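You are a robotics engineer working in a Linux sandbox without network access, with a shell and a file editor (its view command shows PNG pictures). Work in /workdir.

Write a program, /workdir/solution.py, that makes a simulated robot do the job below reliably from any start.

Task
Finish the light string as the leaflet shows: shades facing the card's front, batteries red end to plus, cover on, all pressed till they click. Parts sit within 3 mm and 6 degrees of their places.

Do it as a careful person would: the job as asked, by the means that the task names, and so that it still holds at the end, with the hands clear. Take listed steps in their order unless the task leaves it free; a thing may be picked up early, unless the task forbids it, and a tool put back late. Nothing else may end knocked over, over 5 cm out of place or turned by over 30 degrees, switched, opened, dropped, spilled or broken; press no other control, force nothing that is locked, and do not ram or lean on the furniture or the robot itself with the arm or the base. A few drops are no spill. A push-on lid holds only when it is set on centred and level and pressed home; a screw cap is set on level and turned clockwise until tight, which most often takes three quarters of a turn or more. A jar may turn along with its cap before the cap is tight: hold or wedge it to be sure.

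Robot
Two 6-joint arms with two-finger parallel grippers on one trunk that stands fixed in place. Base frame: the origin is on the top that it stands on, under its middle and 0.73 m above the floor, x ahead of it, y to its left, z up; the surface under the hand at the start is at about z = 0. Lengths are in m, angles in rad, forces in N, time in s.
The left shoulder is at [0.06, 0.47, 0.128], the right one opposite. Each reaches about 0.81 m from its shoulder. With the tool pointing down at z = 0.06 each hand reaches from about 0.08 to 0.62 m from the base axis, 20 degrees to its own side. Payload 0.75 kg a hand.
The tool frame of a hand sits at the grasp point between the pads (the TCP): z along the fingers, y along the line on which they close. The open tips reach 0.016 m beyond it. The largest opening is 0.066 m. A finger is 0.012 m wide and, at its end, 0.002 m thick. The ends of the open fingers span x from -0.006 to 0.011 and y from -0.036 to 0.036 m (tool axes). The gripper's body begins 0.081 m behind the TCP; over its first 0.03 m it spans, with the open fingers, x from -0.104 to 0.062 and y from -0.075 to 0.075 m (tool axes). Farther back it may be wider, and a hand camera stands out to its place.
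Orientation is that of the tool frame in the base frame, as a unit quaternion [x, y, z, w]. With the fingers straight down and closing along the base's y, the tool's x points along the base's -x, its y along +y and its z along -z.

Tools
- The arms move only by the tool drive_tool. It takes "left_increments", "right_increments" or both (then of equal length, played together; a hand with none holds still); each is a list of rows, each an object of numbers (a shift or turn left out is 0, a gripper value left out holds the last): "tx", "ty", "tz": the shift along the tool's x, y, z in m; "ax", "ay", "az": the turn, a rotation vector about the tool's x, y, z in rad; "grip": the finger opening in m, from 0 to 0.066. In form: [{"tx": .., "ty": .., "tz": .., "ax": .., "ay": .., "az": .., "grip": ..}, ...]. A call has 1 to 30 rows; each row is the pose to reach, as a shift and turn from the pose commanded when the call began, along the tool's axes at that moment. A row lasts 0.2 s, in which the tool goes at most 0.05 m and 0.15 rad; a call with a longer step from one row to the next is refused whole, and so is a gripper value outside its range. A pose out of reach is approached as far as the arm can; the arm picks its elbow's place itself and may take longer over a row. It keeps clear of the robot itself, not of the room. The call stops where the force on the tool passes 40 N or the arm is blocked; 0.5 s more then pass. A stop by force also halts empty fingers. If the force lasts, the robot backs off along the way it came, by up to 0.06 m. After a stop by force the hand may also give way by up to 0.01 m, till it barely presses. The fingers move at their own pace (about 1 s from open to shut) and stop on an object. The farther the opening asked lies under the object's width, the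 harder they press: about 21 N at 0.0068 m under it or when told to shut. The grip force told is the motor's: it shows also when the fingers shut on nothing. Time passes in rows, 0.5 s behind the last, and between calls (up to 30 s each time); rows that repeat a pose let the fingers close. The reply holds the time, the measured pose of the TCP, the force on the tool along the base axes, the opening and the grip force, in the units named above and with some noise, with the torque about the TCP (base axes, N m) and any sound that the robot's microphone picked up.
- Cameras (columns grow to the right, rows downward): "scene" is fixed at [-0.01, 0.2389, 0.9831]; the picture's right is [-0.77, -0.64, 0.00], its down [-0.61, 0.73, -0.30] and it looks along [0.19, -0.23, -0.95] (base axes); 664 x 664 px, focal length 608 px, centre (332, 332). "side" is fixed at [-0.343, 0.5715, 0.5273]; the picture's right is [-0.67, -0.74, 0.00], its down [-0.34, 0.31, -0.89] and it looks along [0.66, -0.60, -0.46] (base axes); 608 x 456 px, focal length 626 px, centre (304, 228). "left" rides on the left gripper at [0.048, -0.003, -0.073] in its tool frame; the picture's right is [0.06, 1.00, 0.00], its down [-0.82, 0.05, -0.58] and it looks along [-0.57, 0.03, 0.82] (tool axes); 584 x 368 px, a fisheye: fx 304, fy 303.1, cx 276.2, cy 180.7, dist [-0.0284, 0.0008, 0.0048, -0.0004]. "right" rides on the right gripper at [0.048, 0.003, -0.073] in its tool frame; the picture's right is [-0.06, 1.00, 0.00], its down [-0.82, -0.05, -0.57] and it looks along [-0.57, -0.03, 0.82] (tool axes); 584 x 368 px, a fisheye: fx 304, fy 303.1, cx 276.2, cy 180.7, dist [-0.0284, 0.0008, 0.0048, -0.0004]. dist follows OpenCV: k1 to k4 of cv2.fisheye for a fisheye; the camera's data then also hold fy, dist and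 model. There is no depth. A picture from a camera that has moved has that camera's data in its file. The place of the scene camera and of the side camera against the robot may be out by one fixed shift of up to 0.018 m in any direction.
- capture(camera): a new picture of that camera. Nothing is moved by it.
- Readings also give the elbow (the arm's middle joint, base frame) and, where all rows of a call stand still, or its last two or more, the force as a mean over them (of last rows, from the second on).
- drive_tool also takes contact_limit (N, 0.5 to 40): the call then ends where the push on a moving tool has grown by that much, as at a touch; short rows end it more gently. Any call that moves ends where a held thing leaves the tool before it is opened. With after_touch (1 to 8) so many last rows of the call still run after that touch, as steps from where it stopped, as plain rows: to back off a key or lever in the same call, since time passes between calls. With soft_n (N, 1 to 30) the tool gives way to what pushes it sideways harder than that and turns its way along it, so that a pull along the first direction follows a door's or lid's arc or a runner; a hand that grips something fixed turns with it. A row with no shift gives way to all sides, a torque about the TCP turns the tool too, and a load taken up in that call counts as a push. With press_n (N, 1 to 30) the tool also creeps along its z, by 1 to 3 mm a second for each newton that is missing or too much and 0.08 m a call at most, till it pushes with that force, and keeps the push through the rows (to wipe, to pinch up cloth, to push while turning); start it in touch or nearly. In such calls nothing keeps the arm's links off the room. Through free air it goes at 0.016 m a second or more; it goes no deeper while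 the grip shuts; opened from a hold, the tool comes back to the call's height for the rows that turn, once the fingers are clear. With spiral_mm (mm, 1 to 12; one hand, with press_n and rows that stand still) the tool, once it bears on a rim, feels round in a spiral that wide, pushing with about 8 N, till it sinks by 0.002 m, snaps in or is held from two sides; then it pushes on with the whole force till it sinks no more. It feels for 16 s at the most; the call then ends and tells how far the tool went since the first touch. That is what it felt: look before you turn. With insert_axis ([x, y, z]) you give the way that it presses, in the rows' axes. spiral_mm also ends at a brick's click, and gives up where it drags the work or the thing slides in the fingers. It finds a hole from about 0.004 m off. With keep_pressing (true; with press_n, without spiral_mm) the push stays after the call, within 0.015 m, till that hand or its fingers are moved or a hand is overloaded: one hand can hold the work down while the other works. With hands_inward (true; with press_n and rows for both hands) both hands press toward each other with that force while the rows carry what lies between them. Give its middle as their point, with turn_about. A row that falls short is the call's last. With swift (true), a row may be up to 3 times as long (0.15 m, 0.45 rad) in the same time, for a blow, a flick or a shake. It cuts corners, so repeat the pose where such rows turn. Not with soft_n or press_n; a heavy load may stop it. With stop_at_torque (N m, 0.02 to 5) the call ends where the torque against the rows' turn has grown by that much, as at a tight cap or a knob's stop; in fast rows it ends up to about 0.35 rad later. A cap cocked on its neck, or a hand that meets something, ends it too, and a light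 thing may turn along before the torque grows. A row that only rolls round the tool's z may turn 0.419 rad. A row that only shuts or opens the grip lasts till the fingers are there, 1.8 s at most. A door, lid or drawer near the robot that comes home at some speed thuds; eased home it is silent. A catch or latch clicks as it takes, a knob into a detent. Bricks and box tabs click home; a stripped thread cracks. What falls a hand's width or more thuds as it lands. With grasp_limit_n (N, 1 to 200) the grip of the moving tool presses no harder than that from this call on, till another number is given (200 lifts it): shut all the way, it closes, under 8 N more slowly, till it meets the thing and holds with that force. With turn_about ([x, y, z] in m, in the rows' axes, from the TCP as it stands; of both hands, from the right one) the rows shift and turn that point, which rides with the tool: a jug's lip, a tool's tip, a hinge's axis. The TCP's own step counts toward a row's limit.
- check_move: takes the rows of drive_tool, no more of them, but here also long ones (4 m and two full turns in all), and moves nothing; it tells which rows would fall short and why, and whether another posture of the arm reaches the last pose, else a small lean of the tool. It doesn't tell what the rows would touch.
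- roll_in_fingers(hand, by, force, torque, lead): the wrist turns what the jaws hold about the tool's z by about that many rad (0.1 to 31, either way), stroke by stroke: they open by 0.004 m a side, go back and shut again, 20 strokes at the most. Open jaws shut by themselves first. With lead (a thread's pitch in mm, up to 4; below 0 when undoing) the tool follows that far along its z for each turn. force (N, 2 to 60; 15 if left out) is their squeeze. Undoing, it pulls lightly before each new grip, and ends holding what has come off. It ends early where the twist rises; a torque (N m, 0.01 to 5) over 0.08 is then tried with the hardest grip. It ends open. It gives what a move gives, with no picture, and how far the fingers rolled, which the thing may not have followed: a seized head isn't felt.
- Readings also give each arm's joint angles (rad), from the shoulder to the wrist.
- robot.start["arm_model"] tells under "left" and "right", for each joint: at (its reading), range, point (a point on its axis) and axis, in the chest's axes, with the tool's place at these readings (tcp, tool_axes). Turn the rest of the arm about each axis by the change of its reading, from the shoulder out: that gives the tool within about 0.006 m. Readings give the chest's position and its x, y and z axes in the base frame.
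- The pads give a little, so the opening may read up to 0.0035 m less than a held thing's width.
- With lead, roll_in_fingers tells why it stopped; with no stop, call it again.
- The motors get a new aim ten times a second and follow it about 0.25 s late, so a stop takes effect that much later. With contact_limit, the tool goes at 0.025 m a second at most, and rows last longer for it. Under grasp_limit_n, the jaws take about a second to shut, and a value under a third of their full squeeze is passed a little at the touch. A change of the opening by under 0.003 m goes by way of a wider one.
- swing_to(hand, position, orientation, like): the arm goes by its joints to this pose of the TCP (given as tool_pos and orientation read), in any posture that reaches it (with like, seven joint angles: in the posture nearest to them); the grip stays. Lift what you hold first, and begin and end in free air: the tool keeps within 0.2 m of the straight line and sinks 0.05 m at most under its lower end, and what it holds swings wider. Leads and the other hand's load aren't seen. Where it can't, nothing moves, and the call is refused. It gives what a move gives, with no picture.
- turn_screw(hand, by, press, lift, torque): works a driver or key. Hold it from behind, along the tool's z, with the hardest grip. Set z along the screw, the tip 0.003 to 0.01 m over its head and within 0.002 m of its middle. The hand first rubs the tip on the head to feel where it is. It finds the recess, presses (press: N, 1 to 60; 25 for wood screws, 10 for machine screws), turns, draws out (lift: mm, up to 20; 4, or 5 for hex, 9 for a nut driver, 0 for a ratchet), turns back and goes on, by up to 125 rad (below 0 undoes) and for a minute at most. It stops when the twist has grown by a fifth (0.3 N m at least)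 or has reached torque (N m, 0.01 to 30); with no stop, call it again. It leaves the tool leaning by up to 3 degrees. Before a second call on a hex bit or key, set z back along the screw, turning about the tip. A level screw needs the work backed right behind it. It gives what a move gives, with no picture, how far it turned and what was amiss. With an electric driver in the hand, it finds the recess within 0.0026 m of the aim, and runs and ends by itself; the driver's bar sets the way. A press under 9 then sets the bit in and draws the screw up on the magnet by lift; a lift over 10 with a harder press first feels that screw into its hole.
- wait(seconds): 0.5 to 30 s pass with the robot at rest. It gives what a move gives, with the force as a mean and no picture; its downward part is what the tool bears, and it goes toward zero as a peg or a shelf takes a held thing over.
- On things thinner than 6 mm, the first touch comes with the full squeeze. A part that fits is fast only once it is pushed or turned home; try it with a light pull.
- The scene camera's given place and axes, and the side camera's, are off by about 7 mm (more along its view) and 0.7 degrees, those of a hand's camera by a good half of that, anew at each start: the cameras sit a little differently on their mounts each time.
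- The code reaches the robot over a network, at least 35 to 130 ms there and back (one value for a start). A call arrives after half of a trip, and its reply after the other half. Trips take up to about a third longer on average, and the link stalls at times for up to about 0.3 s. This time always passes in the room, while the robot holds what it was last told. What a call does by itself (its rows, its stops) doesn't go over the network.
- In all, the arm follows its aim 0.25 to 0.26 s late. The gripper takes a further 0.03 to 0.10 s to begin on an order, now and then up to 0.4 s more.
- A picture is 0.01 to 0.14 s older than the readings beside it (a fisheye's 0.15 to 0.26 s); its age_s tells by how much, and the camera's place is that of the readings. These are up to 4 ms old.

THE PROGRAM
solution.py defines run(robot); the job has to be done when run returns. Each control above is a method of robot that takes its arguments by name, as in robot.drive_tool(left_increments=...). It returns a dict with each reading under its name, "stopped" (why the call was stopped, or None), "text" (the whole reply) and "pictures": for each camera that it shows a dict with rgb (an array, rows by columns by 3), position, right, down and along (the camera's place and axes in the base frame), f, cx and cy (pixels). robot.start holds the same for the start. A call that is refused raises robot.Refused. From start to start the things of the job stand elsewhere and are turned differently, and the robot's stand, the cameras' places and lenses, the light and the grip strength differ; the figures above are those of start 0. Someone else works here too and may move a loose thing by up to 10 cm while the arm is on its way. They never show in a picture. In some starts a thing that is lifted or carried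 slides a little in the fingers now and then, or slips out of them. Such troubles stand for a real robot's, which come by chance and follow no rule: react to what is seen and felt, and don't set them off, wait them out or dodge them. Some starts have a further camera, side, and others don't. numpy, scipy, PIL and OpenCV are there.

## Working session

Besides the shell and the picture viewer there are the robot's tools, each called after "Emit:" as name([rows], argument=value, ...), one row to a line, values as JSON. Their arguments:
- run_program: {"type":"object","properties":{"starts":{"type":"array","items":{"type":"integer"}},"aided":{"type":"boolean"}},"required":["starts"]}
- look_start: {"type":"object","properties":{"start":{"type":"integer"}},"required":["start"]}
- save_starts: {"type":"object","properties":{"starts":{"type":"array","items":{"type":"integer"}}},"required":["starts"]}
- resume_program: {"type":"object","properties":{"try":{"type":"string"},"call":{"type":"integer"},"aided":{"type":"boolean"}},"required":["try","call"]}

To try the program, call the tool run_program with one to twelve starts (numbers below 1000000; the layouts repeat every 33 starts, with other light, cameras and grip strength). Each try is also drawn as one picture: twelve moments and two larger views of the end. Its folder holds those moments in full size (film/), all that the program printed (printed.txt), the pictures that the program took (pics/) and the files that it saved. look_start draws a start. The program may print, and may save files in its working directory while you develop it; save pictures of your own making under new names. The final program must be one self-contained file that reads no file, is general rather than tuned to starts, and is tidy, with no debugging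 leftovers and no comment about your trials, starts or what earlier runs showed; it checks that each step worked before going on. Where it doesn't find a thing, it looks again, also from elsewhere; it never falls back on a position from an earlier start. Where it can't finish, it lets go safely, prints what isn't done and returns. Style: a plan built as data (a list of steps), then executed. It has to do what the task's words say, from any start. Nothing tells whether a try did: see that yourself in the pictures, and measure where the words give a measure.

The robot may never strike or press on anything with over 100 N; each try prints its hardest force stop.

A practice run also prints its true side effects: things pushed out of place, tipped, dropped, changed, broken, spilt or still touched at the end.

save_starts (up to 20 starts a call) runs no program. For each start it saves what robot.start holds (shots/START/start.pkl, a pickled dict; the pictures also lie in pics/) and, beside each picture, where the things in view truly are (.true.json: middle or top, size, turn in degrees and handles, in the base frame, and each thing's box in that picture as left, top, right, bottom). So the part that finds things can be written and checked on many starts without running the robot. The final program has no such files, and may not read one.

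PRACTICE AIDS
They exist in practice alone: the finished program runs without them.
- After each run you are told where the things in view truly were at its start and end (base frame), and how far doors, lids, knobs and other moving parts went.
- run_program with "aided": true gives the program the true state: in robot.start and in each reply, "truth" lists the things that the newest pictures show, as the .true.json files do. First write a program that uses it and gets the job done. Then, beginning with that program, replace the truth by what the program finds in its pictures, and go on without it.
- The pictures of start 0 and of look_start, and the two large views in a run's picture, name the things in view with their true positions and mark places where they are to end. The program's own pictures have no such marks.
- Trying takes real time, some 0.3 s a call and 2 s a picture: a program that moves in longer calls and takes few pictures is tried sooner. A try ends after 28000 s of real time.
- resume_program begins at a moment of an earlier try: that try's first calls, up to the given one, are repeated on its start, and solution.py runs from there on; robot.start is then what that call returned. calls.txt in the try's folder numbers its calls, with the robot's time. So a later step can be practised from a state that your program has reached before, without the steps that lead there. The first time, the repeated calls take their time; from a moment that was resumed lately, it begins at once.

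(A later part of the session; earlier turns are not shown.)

```bash
cd /workdir; ls; cat build.sh; wc -l src/*.py
```

```text
build.sh
card0.py
core.py
exp
explore_lib.py
keep
pics
runs
shots
solution.py
src
start0
tmp
vis0.py
#!/bin/bash
cd /workdir; cat src/[a-z]_*.py > core.py
if [ -n "$1" ]; then cat core.py src/dev.py $1 > solution.py; else cp core.py solution.py; fi
python3 -c "import ast;ast.parse(open('/workdir/solution.py').read())"
   94 src/a_geom.py
  145 src/b_view.py
   65 src/c_card.py
  298 src/d_arm.py
   80 src/dev.py
  232 src/e_parts.py
  138 src/f_room.py
  491 src/g_job.py
   52 src/h_plan.py
 1595 total
```

```bash
cd /workdir; cat src/a_geom.py src/b_view.py
```

```text
"""Assemble the light string: shades on their bulbs, batteries in the box, cover on top.

All places are kept in a world frame that is tied to the card and lies close to the base frame.
The hands' readings are corrected by what their cameras see of the card and of their own fingers.
"""
from dataclasses import dataclass
from itertools import islice, product

import cv2
import numpy as np
from scipy.spatial.transform import Rotation

UP = np.array([0.0, 0.0, 1.0])
DOWN = np.diag([-1.0, 1.0, -1.0])  # tool axes with the fingers down and the camera on the robot's side


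class Trouble(Exception):
    """A step did not work out."""


# ---------------------------------------------------------------- geometry

def turn(vector):
    return cv2.Rodrigues(np.asarray(vector, float))[0]


def rotvec(matrix):
    return Rotation.from_matrix(matrix).as_rotvec()


def wrap(angle, period=2 * np.pi):
    return (angle + period / 2) % period - period / 2


def unit(v):
    return v / (np.linalg.norm(v, axis=-1, keepdims=True) + 1e-12)


def heading(v):
    return np.arctan2(v[1], v[0])


def flat(angle):
    """Level unit vectors with these headings."""
    return np.stack([np.cos(angle), np.sin(angle), np.zeros_like(angle)], -1)


def rectangle(half, step):
    """Points along the sides of a level rectangle, and their outward directions."""
    points, outward = [], []
    for axis, side in product((0, 1), (-1, 1)):
        for along in np.arange(step - half[1 - axis], half[1 - axis] - step / 2, step):
            outward.append(side * np.eye(3)[axis])
            points.append(half[axis] * outward[-1] + along * np.eye(3)[1 - axis])
    return np.array(points), np.array(outward)


@dataclass
class Pose:
    R: np.ndarray
    p: np.ndarray

    def __matmul__(self, other):
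        if isinstance(other, Pose):
            return Pose(self.R @ other.R, self.R @ other.p + self.p)
        return np.asarray(other) @ self.R.T + self.p

    def inv(self):
        return Pose(self.R.T, -self.R.T @ self.p)

    def shifted(self, by):
        return Pose(self.R, self.p + by)

    def nudged(self, x):
        """Turned by x[:3] about its own origin and shifted by x[3:], both in the outer frame's axes."""
        return Pose(turn(x[:3]) @ self.R, self.p + x[3:])

    def minus(self, other):
        return np.r_[rotvec(self.R @ other.R.T), self.p - other.p]

    @property
    def yaw(self):
        return heading(self.R[:, 1]) - np.pi / 2


def upright(p, yaw=0.0):
    return Pose(turn(UP * yaw), np.array(p, float))


def hanging(p, yaw=0.0, pitch=0.0, roll=0.0):
    """A tool pose with the fingers down; a positive pitch swings the wrist toward the camera's side."""
    return Pose(turn(UP * yaw) @ DOWN @ turn([0, -pitch, 0]) @ turn([roll, 0, 0]), np.array(p, float))


# ---------------------------------------------------------------- pictures

class View:
    """A picture with its lens; pose is the camera's place, as given at first and then as corrected."""

    def __init__(self, picture):
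        self.rgb = picture["rgb"].astype(np.float32)
        self.f = np.array([picture["f"], picture.get("fy", picture["f"])])
        self.c = np.array([picture["cx"], picture["cy"]])
        self.dist = np.array(picture["dist"]) if picture.get("model") == "fisheye" else None
        u, _, vt = np.linalg.svd(np.array([picture[k] for k in ("right", "down", "along")], float).T)
        self.given = self.pose = Pose(u @ vt, np.array(picture["position"], float))
        self.clear = np.ones(self.rgb.shape[:2], np.float32)  # 0 where something is in the way

    def bend(self, angle):
        a, k = angle * angle, self.dist
        return 1 + a * (k[0] + a * (k[1] + a * (k[2] + a * k[3])))

    def pixels(self, points, pose=None):
        pose = pose or self.pose
        x = (np.asarray(points) - pose.p) @ pose.R
        if self.dist is None:
            return x[..., :2] / np.maximum(x[..., 2:], 1e-3) * self.f + self.c
        r = np.hypot(x[..., 0], x[..., 1]) + 1e-12
        angle = np.minimum(np.arctan2(r, x[..., 2]), 1.7)
        return x[..., :2] * (angle * self.bend(angle) / r)[..., None] * self.f + self.c

    def rays(self, pixels):
        m = (np.asarray(pixels, float) - self.c) / self.f
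        if self.dist is None:
            return unit(np.concatenate([m, np.ones_like(m[..., :1])], -1)) @ self.pose.R.T
        angle = bent = np.linalg.norm(m, axis=-1, keepdims=True) + 1e-12
        for _ in range(5):
            angle = bent / self.bend(angle)
        return np.concatenate([m * np.sin(angle) / bent, np.cos(angle)], -1) @ self.pose.R.T

    def on_level(self, pixels, z):
        d = self.rays(pixels)
        return self.pose.p + d * (z - self.pose.p[2]) / np.minimum(d[..., 2:], -1e-3)

    def sample(self, pixels, image=None):
        at = np.asarray(pixels, np.float32)
        grid = at.reshape(at.shape[0], -1, 2)
        out = cv2.remap(self.rgb if image is None else image, grid[..., 0], grid[..., 1], cv2.INTER_LINEAR)
        return out.reshape(at.shape[:-1] + out.shape[2:])

    def shows(self, pixels):
        return self.sample(pixels, self.clear) > 0.99

    def hide(self, points):
        """Marks what lies behind a convex thing with these points as not shown."""
        hull = cv2.convexHull(self.pixels(points).clip(-3000, 3000).round().astype(np.int32))
        cv2.fillConvexPoly(self.clear, hull, 0)
        cv2.polylines(self.clear, [hull], True, 0, 3)

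    def from_above(self, middle, half, cell):
        """A level square around a point as seen from straight above: its points, their colours, and which are seen."""
        ticks = np.arange(-round(half / cell), round(half / cell) + 1) * cell
        points = np.stack(np.meshgrid(ticks, ticks, [0.0], indexing="ij"), -1)[:, :, 0] + middle
        at = self.pixels(points)
        return points, self.sample(at, cv2.GaussianBlur(self.rgb, (0, 0), 0.8)), self.shows(at)

    def normals(self, points, tangents, outward, pose=None):
        """Pixels of edge points, and the edges' unit normals in the picture on the outward side."""
        u = self.pixels(points, pose)
        t = self.pixels(points + 1e-4 * tangents, pose) - u
        n = unit(np.stack([t[:, 1], -t[:, 0]], 1))
        side = (n * (self.pixels(points + 1e-4 * outward, pose) - u)).sum(1, keepdims=True)
        return u, np.where(side < 0, -n, n)

    def edges(self, u, n, reach, level, least, inside=None, outside=None):
        """Seeks along each normal for a fall of level(colour) between the colours inside and outside.

        Returns the places found and their weights, which are 0 where there is no such edge.
        """
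        s = np.arange(-reach - 2.5, reach + 2.6, 0.5)
        at = u[:, None] + s[None, :, None] * n[:, None]
        colour = self.sample(at)
        v = level(colour)
        fall = np.zeros(v.shape[:2], np.float32)
        step = v[:, :-4] - v[:, 4:]
        fall[:, 2:-2] = step if step.ndim == 2 else np.linalg.norm(step, axis=-1)
        clear = self.shows(at)
        ok = np.zeros(fall.shape, bool)
        ok[:, 5:-5] = clear[:, :-10] & clear[:, 10:] & (fall[:, 5:-5] >= np.maximum(fall[:, 4:-6], fall[:, 6:-4]))
        if inside:
            ok[:, 5:-5] &= inside(colour)[:, 1:-9]
        if outside:
            ok[:, 5:-5] &= outside(colour)[:, 10:]
        score = np.where(ok & (fall > least), np.minimum(fall, 4 * least) + 0.01 * fall, 0)
        j = (score * np.exp(-0.5 * (s / reach) ** 2)).argmax(1).clip(3, len(s) - 4)
        i = np.arange(len(j))
        near = np.arange(-3, 4)
        w = (fall[i[:, None], j[:, None] + near] - 0.5 * fall[i, j][:, None]).clip(0)
        offset = s[j] + 0.5 * (w @ near) / (w.sum(1) + 1e-9)
        return u + n * offset[:, None], (score[i, j] > 0).astype(float)


def refine(pose, residuals, prior, sigma, scale, rounds=5):
    """Robust Gauss-Newton on a pose; prior and sigma hold it where the residuals (pixels, about scale) say little.

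    Returns the pose, the residuals there, and the information matrix of the residuals alone.
    """
    hold = scale / np.asarray(sigma, float)
    for _ in range(rounds):
        e = residuals(pose)
        J = np.stack([(residuals(pose.nudged(d)) - e) / 1e-5 for d in 1e-5 * np.eye(6)], 1)
        w = 1 / (1 + (e / scale) ** 2)
        info = J.T @ (J * w[:, None])
        pose = pose.nudged(-np.linalg.solve(info + np.diag(hold ** 2), J.T @ (w * e) + hold ** 2 * pose.minus(prior)))
    return pose, residuals(pose), info


def brightness(c):
    return c.max(-1)


def tint(c):
    """Colours recast so that a change of hue counts for more than one of light."""
    return c @ np.array([[0.33, 1.0, 0.0], [0.33, -1.0, -1.5], [0.33, 0.0, 1.5]], np.float32)


def colour_test(red, blue, light):
    """A test for colours whose red/green and blue/green ratios and brightness lie in these ranges."""
    def test(c):
        g = c[..., 1] + 1
        values = ((c[..., 0] + 1) / g, (c[..., 2] + 1) / g, brightness(c))
        return np.all([(v > low) & (v < high) for v, (low, high) in zip(values, (red, blue, light))], 0)
    return test


def unless(test):
    return lambda c: ~test(c)


is_navy = colour_test((0.9, 1.45), (0.97, 1.42), (15, 135))
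is_orange = colour_test((1.55, 9), (0, 0.85), (40, 256))
is_white = colour_test((0.87, 1.35), (0.72, 1.08), (50, 256))
is_purple = colour_test((1.15, 2.2), (1.32, 3), (18, 256))
is_lime = colour_test((0.7, 1.02), (0.2, 0.75), (55, 256))
is_green = colour_test((0.3, 0.93), (0.3, 1.0), (12, 125))
is_blue = colour_test((0.2, 0.93), (1.17, 3), (22, 256))
is_red = colour_test((2.4, 20), (0.45, 1.5), (25, 256))
```

```bash
cd /workdir; cat src/c_card.py src/d_arm.py
```

```text
# ---------------------------------------------------------------- the card

CARD_TOP = 0.012
CARD_FIELD = np.array([0.057, 0.187])  # half sizes of the dark field inside the orange border
RING_RADIUS = 0.017
BULBS = np.array([[-0.022 * (-1) ** k, 0.160 - 0.046 * k, 0.0] for k in range(6)])  # x runs from the front back
BOX = np.array([0.0, -0.1385, 0.0])
PRINT_COLOURS = (is_orange, is_white, is_purple, is_red)


def card_edges():
    """Points on the rims of the rings, the border and the plus label: normals toward the dark field, colour numbers."""
    round_ = flat(np.arange(48) * np.pi / 24)
    parts = [(bulb + RING_RADIUS * round_, round_, k % 3) for k, bulb in enumerate(BULBS)]
    for middle, half, sense, colour in ((0.0, CARD_FIELD, -1, 0), (-0.178, (0.0242, 0.006), 1, 3)):
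        points, outward = rectangle(half, 0.003)
        parts.append((points + [0, middle, 0], sense * outward, colour))
    points, outward = (np.vstack([part[i] for part in parts]) for i in (0, 1))
    return points, np.cross(UP, outward), outward, np.concatenate([[k] * len(p) for p, _, k in parts])


CARD_EDGES = card_edges()


def match_card(view, card, span, yaws, scales=(1.0,), cell=0.003):
    """The card near a guess, from a match of its colours seen from above. Returns its pose and its apparent scale."""
    points, colour, seen = view.from_above(card.p, 0.21 + span, cell)
    dark = is_navy(colour)
    layers = np.dstack([test(colour) & seen & ~dark for test in PRINT_COLOURS[:3]] + [dark & seen]).astype(np.float32)
    margin = round(span / cell)
    square = points[margin:-margin, margin:-margin] - card.p
    best = (0.0, card, 1.0)
    for yaw in card.yaw + np.asarray(yaws):
        for scale in scales:
            x = square @ turn(UP * yaw) / scale
            inner = (abs(x[..., :2]) < CARD_FIELD).all(-1)
            rim = (abs(x[..., :2]) < CARD_FIELD + 0.012).all(-1) & ~inner
            pattern = inner[..., None] * [-0.3, -0.3, -0.3, 0.1] + rim[..., None] * [0, 0, 0, -0.5]
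            for k, bulb in enumerate(BULBS):
                d = np.linalg.norm(x - bulb, axis=-1)
                pattern[d < RING_RADIUS] = [0, 0, 0, -0.5]
                pattern[(d < RING_RADIUS) & (d > 0.010), k % 3] = 1
            response = cv2.matchTemplate(layers, pattern.astype(np.float32), cv2.TM_CCORR)
            _, score, _, (j, i) = cv2.minMaxLoc(response / scale ** 2)
            if score > best[0]:
                best = (score, upright(card.p + [(i - margin) * cell, (j - margin) * cell, 0], yaw), scale)
    return best[1:]


def track_card(view, card, sigma, reaches):
    """Fits the camera's pose to the card's edges. Returns it with the count of edge points and their information."""
    points, tangents, outward, colours = CARD_EDGES
    points, tangents, outward = card @ points, tangents @ card.R.T, outward @ card.R.T
    rows = np.arange(len(points))
    pose = view.pose
    for reach in reaches:
        u, n = view.normals(points, tangents, outward, pose)
        found, w = view.edges(u, n, reach, brightness, 9, outside=is_navy,
                              inside=lambda c: np.stack([test(c) for test in PRINT_COLOURS])[colours, rows])
        seen = (w > 0) & view.shows(u - 2 * n)
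        pose, e, info = refine(pose, lambda at: ((view.pixels(points[seen], at) - found[seen]) * n[seen]).sum(1),
                               view.pose, sigma, reach / 5, 3)
    return pose, int((abs(e) < 0.7).sum()), info


# ---------------------------------------------------------------- the arms

JOINTS = [0, 1, 3, 4, 5, 6]
PLAY = np.array([4.0, 1.3, 7.5, 2.4, 1.3, 3.8]) * 1e-3  # rad by which a joint's friction holds it behind its aim
PLAY_PER_REACH = np.array([0, 0.023, 0, 0, 0, 0])  # and more of that for each metre from the shoulder
ERROR_SIZES = np.array([0.008, 0.008, 0.008, 0.025, 0.025, 0.04]  # the joints' zeros
                       + [0.006] * 2  # sag of shoulder and elbow
                       + [0.006, 0.006, 0.02] + [0.02, 0.02, 0.006]  # turn and shift of the arm's foot
                       + [0.008] * 2 + [0.0015] * 2)  # tilt and shift of the fingers on the wrist
OPEN = 0.066
TOUCH = 4.5  # N
PAD_X, TIP_Z = 0.0032, 0.0168  # the middle of the fingertips in the tool frame
FINGER_TIP = np.array([[0.0081, 0.0, TIP_Z], [-0.0016, 0.0, TIP_Z], [0.0081, 0.0021, TIP_Z]])
FINGER_EDGES = (  # start, direction, outward side, stretch and count for the outline's straight edges
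    (FINGER_TIP[0], [-1, 0, 0], [0, 0, 1], (0.0012, 0.0085), 6),
    (FINGER_TIP[1], [-0.168, 0, -1], [-1, 0, 0], (0.002, 0.045), 14),
    (FINGER_TIP[2], [0.238, 0.305, -1], [0, 1, 0.3], (0.002, 0.020), 14))


def finger_edges(width):
    points, tangents, outward = [], [], []
    for mirror in ([1, -1, 1], [1, 1, 1]):
        for start, way, out, stretch, count in FINGER_EDGES:
            points.append((start + [0, width / 2, 0] + np.linspace(*stretch, count)[:, None] * way) * mirror)
            tangents.append(np.tile(np.multiply(way, mirror), (count, 1)))
            outward.append(np.tile(np.multiply(out, mirror), (count, 1)))
    return np.vstack(points), np.vstack(tangents), np.vstack(outward)


class Arm:
    """One arm: its kinematics, its aim, and the estimate of where it truly is for what it reads."""

    def __init__(self, robot, name):
        self.robot, self.name = robot, name
        self.model = robot.start["arm_model"][name]
        self.chest = np.array(robot.start["chest position"])
        self.shoulder = self.chest + self.model["point"][1]
        self.sense = self.model["axis"][0][2]
        self.limits = np.array(self.model["range"])[JOINTS]
        self.note(robot.start)
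        self.aim, self.bias = self.q.copy(), np.zeros(6)
        self.lens = self.nominal = self.read.inv() @ View(robot.start["pictures"][name]).given
        self.errors, self.sightings = np.zeros(len(ERROR_SIZES)), []
        self.load = None  # the part in the fingers, with its pose in the tool frame

    # kinematics of the readings

    def chain(self, q):
        """The tool's pose for these joint readings, and the joints' axes and places."""
        moved, axes, places = Pose(np.eye(3), self.chest), [], []
        for j, angle in zip(JOINTS, q):
            axis, point = unit(np.array(self.model["axis"][j])), np.array(self.model["point"][j])
            axes.append(moved.R @ axis)
            places.append(moved @ point)
            R = turn(axis * (angle - self.model["at"][j]))
            moved = moved @ Pose(R, point - R @ point)
        u, _, vt = np.linalg.svd(np.array(self.model["tool_axes"]).T)
        return moved @ Pose(u @ vt, np.array(self.model["tcp"])), np.array(axes), np.array(places)

    def jacobian(self, q):
        pose, axes, places = self.chain(q)
        return pose, np.vstack([axes.T, np.cross(axes, pose.p - places).T])

    def solve(self, pose, q=None):
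        """Joint readings for a read pose with the elbow up, or None if it is out of reach."""
        if q is None:
            bearing = heading(pose.p - self.shoulder)
            q = np.array([self.sense * bearing, 0.0, 1.6, 0.0, 1.5, self.sense * wrap(bearing - pose.yaw)])
        for _ in range(30):
            now, J = self.jacobian(q)
            miss = pose.minus(now)
            if abs(miss).max() < 1e-6:
                return q
            step = np.linalg.solve(J.T @ J + 1e-6 * np.eye(6), J.T @ miss)
            q = q + step / max(1, abs(step).max() / 0.4)
        return None

    def note(self, reply):
        self.reply = reply
        self.read = Pose(Rotation.from_quat(reply[self.name + "_orientation"]).as_matrix(),
                         np.array(reply[self.name + "_tool_pos"]))
        rough = np.array(reply[self.name + "_joint angles"])[JOINTS]
        exact = self.solve(self.read, rough)
        self.q = rough if exact is None else exact
        self.width = reply[self.name + "_gripper_width"]
        self.force = np.array(reply[self.name + "_force"])

    # from readings to the truth

    def error_terms(self, q):
        """The true tool's turn and shift for each unit of the errors listed in ERROR_SIZES."""
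        pose, J = self.jacobian(q)
        sag = J[:, 1:3] * J[5, 1:3] / 0.3
        base = np.eye(6)
        base[3:, :3] = np.cross(np.eye(3), pose.p - self.shoulder).T
        return np.hstack([J, sag, base, np.kron(np.eye(2), pose.R[:, :2])])

    def true(self, read=None, q=None):
        read, q = (self.read, self.q) if read is None else (read, q)
        return read.nudged(self.error_terms(q) @ self.errors)

    @property
    def foot(self):
        """Where the arm stands on the table."""
        return (self.shoulder + self.errors[11:14]) * [1, 1, 0]

    def joints_for(self, pose):
        """The joint readings at which the tool truly is at this pose, or None."""
        q = self.solve(pose)
        for _ in range(2):
            if q is not None:
                off = self.error_terms(q) @ self.errors
                q = self.solve(Pose(turn(-off[:3]) @ pose.R, pose.p - off[3:]), q)
        inside = q is not None and (q > self.limits[:, 0] + 0.03).all() and (q < self.limits[:, 1] - 0.03).all()
        return q if inside else None

    def learn(self, read, q, seen, info):
        """Takes in that the tool was seen at one pose while it read another; nearby sightings count most."""
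        self.sightings.append((q, self.error_terms(q), seen.minus(read), np.linalg.inv(info + np.eye(6))))
        normal, right = np.diag(1 / ERROR_SIZES ** 2), np.zeros(len(ERROR_SIZES))
        for age, (then, terms, off, spread) in enumerate(reversed(self.sightings)):
            scatter = np.array([0.003] * 3 + [0.0007] * 3) * (0.3 + min(2 * np.linalg.norm(then - q), 1) + 0.1 * age)
            weight = np.linalg.inv(spread + np.diag(scatter ** 2))
            normal += terms.T @ weight @ terms
            right += terms.T @ weight @ off
        self.errors = np.linalg.solve(normal, right)

    def find_fingers(self, view):
        """Finds the camera's true place on the hand from the outline of the open fingers."""
        view.clear[:] = 1
        points, tangents, outward = finger_edges(self.width)
        _, n = view.normals(points, tangents, outward, self.nominal)
        shifts = np.stack(np.meshgrid(*[np.arange(-0.014, 0.0141, 0.001)] * 3), -1).reshape(-1, 3)
        u = view.pixels(points - shifts[:, None], self.nominal)
        shade = cv2.GaussianBlur(np.log(brightness(view.rgb) + 15), (0, 0), 1.2)
        contrast = (view.sample(u + 2.5 * n, shade) - view.sample(u - 2.5 * n, shade)).clip(-0.3, 0.7).mean(1)
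        lens = self.nominal.shifted(shifts[contrast.argmax()])
        for reach in (5, 3, 2):
            u, n = view.normals(points, tangents, outward, lens)
            found, w = view.edges(u, n, reach, lambda c: -brightness(c), 15)
            lens, e, _ = refine(lens, lambda at: w * ((view.pixels(points, at) - found) * n).sum(1),
                                self.nominal, [0.003] * 3 + [0.01] * 3, reach / 4)
        if (w * (abs(e) < 0.7)).mean() < 0.75:
            return False
        self.lens = lens
        return True

    def finger_mask(self, view):
        """1 where the picture is clear of the fingers."""
        mask = np.ones(view.rgb.shape[:2], np.uint8)
        s = np.linspace(0, 1, 12)[:, None]
        outline = np.array([FINGER_TIP[1] + [-0.0126, 0, -0.075], FINGER_TIP[1], FINGER_TIP[0], FINGER_TIP[2],
                            FINGER_TIP[2] + [0.0095, 0.0122, -0.04], [0.02, 0.06, -0.03], [-0.03, 0.06, -0.07]])
        outline = np.vstack([a + s * (b - a) for a, b in zip(outline, np.roll(outline, -1, 0))])
        for mirror in ([1, -1, 1], [1, 1, 1]):
            u = view.pixels((outline + [0, self.width / 2, 0]) * mirror, self.lens)
            cv2.fillPoly(mask, [u.round().astype(np.int32)], 0)
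        return cv2.erode(mask, np.ones((3, 3), np.uint8)).astype(np.float32)

    def look(self):
        view = View(self.robot.capture(camera=self.name)["pictures"][self.name])
        view.clear = self.finger_mask(view)
        view.read = view.given @ self.nominal.inv()
        q = self.solve(view.read, self.q)
        view.q = self.q if q is None else q
        view.pose = self.true(view.read, view.q) @ self.lens
        return view

    # motion

    def rows(self, poses, grip=None):
        """Rows that lead through these read poses."""
        back, rows, turned = self.chain(self.aim)[0].inv(), [], np.zeros(3)
        for pose in poses:
            step = back @ pose
            short = rotvec(step.R)
            turned = min(short, short - 2 * np.pi * unit(short), key=lambda v: np.linalg.norm(v - turned))
            rows.append(dict(zip(("tx", "ty", "tz", "ax", "ay", "az"), map(float, np.r_[step.p, turned]))))
            if grip is not None:
                rows[-1]["grip"] = float(grip)
        return rows

    def permits(self, path):
        """Whether the robot finds the way through these joint readings in reach, and clear of itself."""
        rows = self.rows([self.chain(q + self.bias)[0] for q in path])
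        return "fall short" not in self.robot.check_move(**{self.name + "_increments": rows})["text"]

    def drive(self, aims, grip=None, touching=False):
        """Plays joint aims, one a row, and comes to rest; learns in free air how far the joints sag."""
        before = self.q
        rows = self.rows([self.chain(aim)[0] for aim in aims], grip)
        reply = self.robot.drive_tool(**{self.name + "_increments": rows + 2 * rows[-1:]})
        self.note(reply)
        moved = self.q - before
        if reply["stopped"] or "out of reach" in reply["text"]:
            self.aim, self.bias = self.q.copy(), np.zeros(6)
            raise Trouble(f"the {self.name} hand was stopped: {reply['stopped'] or 'out of reach'}")
        self.aim = np.array(aims[-1])
        if not touching:
            lag, play = self.aim - self.q, self.play(self.q)
            self.bias = np.where(abs(moved) > 0.004, lag - play * np.sign(moved),
                                 np.clip(self.bias, lag - 1.5 * play, lag + 1.5 * play))

    def play(self, q):
        return PLAY + PLAY_PER_REACH * np.linalg.norm((self.chain(q)[0].p - self.shoulder)[:2])

    def lead(self, q, start=None):
        """The aim that brings the joints to rest at q, past their friction."""
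        way = q - (self.q if start is None else start)
        return q + self.bias + self.play(q) * np.clip(way / 0.001, -1, 1)

    def path(self, start, goal, pace=0.035):
        """Joint readings along a straight line of the tool, which turns the way its wrist allows; or None."""
        a, b = self.chain(start)[0], self.chain(goal)[0]
        swing = self.sense * ((goal[0] - goal[5]) - (start[0] - start[5]))
        tilt = rotvec(turn(-UP * swing) @ b.R @ a.R.T)
        count = int(np.ceil(max(np.linalg.norm(b.p - a.p) / pace, (abs(swing) + np.linalg.norm(tilt)) / 0.125, 1)))
        path = [start]
        for s in np.arange(1, count + 1) / count:
            q = self.solve(Pose(turn(UP * swing * s) @ turn(tilt * s) @ a.R, a.p + s * (b.p - a.p)), path[-1])
            if q is None or (q < self.limits[:, 0]).any() or (q > self.limits[:, 1]).any():
                return None
            path.append(q)
        return path

    def follow(self, path, grip=None, touching=False):
        for first in range(0, len(path) - 1, 24):
            part = path[first:first + 25]
            self.drive([self.lead(b, a) for a, b in zip(part, part[1:])], grip, touching)

    def go(self, pose, grip=None, pace=0.025, tolerance=None, touching=False):
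        """Moves the true tool straight to a pose; with a tolerance (m), corrects until it rests that near."""
        goal = self.joints_for(pose)
        path = None if goal is None else self.path(self.q, goal, pace)
        if path is None:
            raise Trouble(f"the {self.name} hand does not reach {np.round(pose.p, 3)}")
        self.follow(path, grip, touching)
        if tolerance:
            self.settle(goal, tolerance)

    def tip_jacobian(self):
        J = self.jacobian(self.q)[1]
        J[3:] += np.cross(J[:3].T, self.read.R[:, 2] * TIP_Z).T
        return J

    def settle(self, goal, tolerance, tries=6):
        """Corrects the fingertips' place, leaving stiff joints alone where the wrist can make up for them."""
        weights = np.array([0.04, 0.04, 0.06, 1, 1, 0.4]) / tolerance
        for _ in range(tries):
            A = self.tip_jacobian() * weights[:, None]
            miss = A @ (goal - self.q)
            if np.linalg.norm(miss) < 1:
                break
            for free in ([4], [3, 4], [3, 4, 5], [0, 3, 4, 5], [0, 1, 3, 4, 5], [0, 2, 3, 4, 5], range(6)):
                step = np.zeros(6)
                step[free] = np.linalg.lstsq(A[:, free], miss, rcond=None)[0]
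                if np.linalg.norm(A @ step - miss) < 0.7:
                    break
            self.drive([np.where(step != 0, self.lead(self.q + step), self.aim)])

    def lower(self, goal, force, light=None, step=0.002, beyond=0.035):
        """Steps down toward a pose, held in line by the wrist, until a snap is heard or the push reaches the force.

        Higher above the goal than light (m), a mere touch ends it. Returns whether it snapped, and the height left.
        """
        top = self.true().p[2] - goal.p[2]
        origin, start, rest = self.joints_for(goal.shifted(UP * top)), self.q, self.aim
        trim, free, left = np.zeros(6), None, top
        for count, height in enumerate(np.arange(top - step, -beyond, -step)):
            way = self.joints_for(goal.shifted(UP * height)) - origin
            aim = np.where([0, 1, 1, 0, 1, 0], self.lead(start + way, start + way - 1e3 * way), rest + way)
            self.drive([aim + trim], touching=True)
            miss = goal @ [0, 0, TIP_Z] - self.true() @ [0, 0, TIP_Z]
            left = -miss[2]
            if count == 1:
                free = self.force[2]
            push = 0 if free is None else self.force[2] - free
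            if self.snaps():
                return True, left
            if push > (TOUCH if light is not None and left > light else force):
                break
            if push < TOUCH and (light is None or left > light + 0.003) and np.linalg.norm(miss[:2]) > 0.0004:
                trim[3:5] += 0.7 * np.linalg.solve(self.tip_jacobian()[3:5, 3:5], miss[:2])
                trim = trim.clip(-0.015, 0.015)
        return False, left

    def snaps(self):
        return sum(line.count("snap") + line.count("click") for line in self.reply["text"].splitlines()
                   if line.startswith("heard"))

    def ease(self):
        """Stops pushing, without moving."""
        self.drive([self.q + self.bias], touching=True)

    def grip(self, width):
        self.drive([self.aim], width, touching=True)
```

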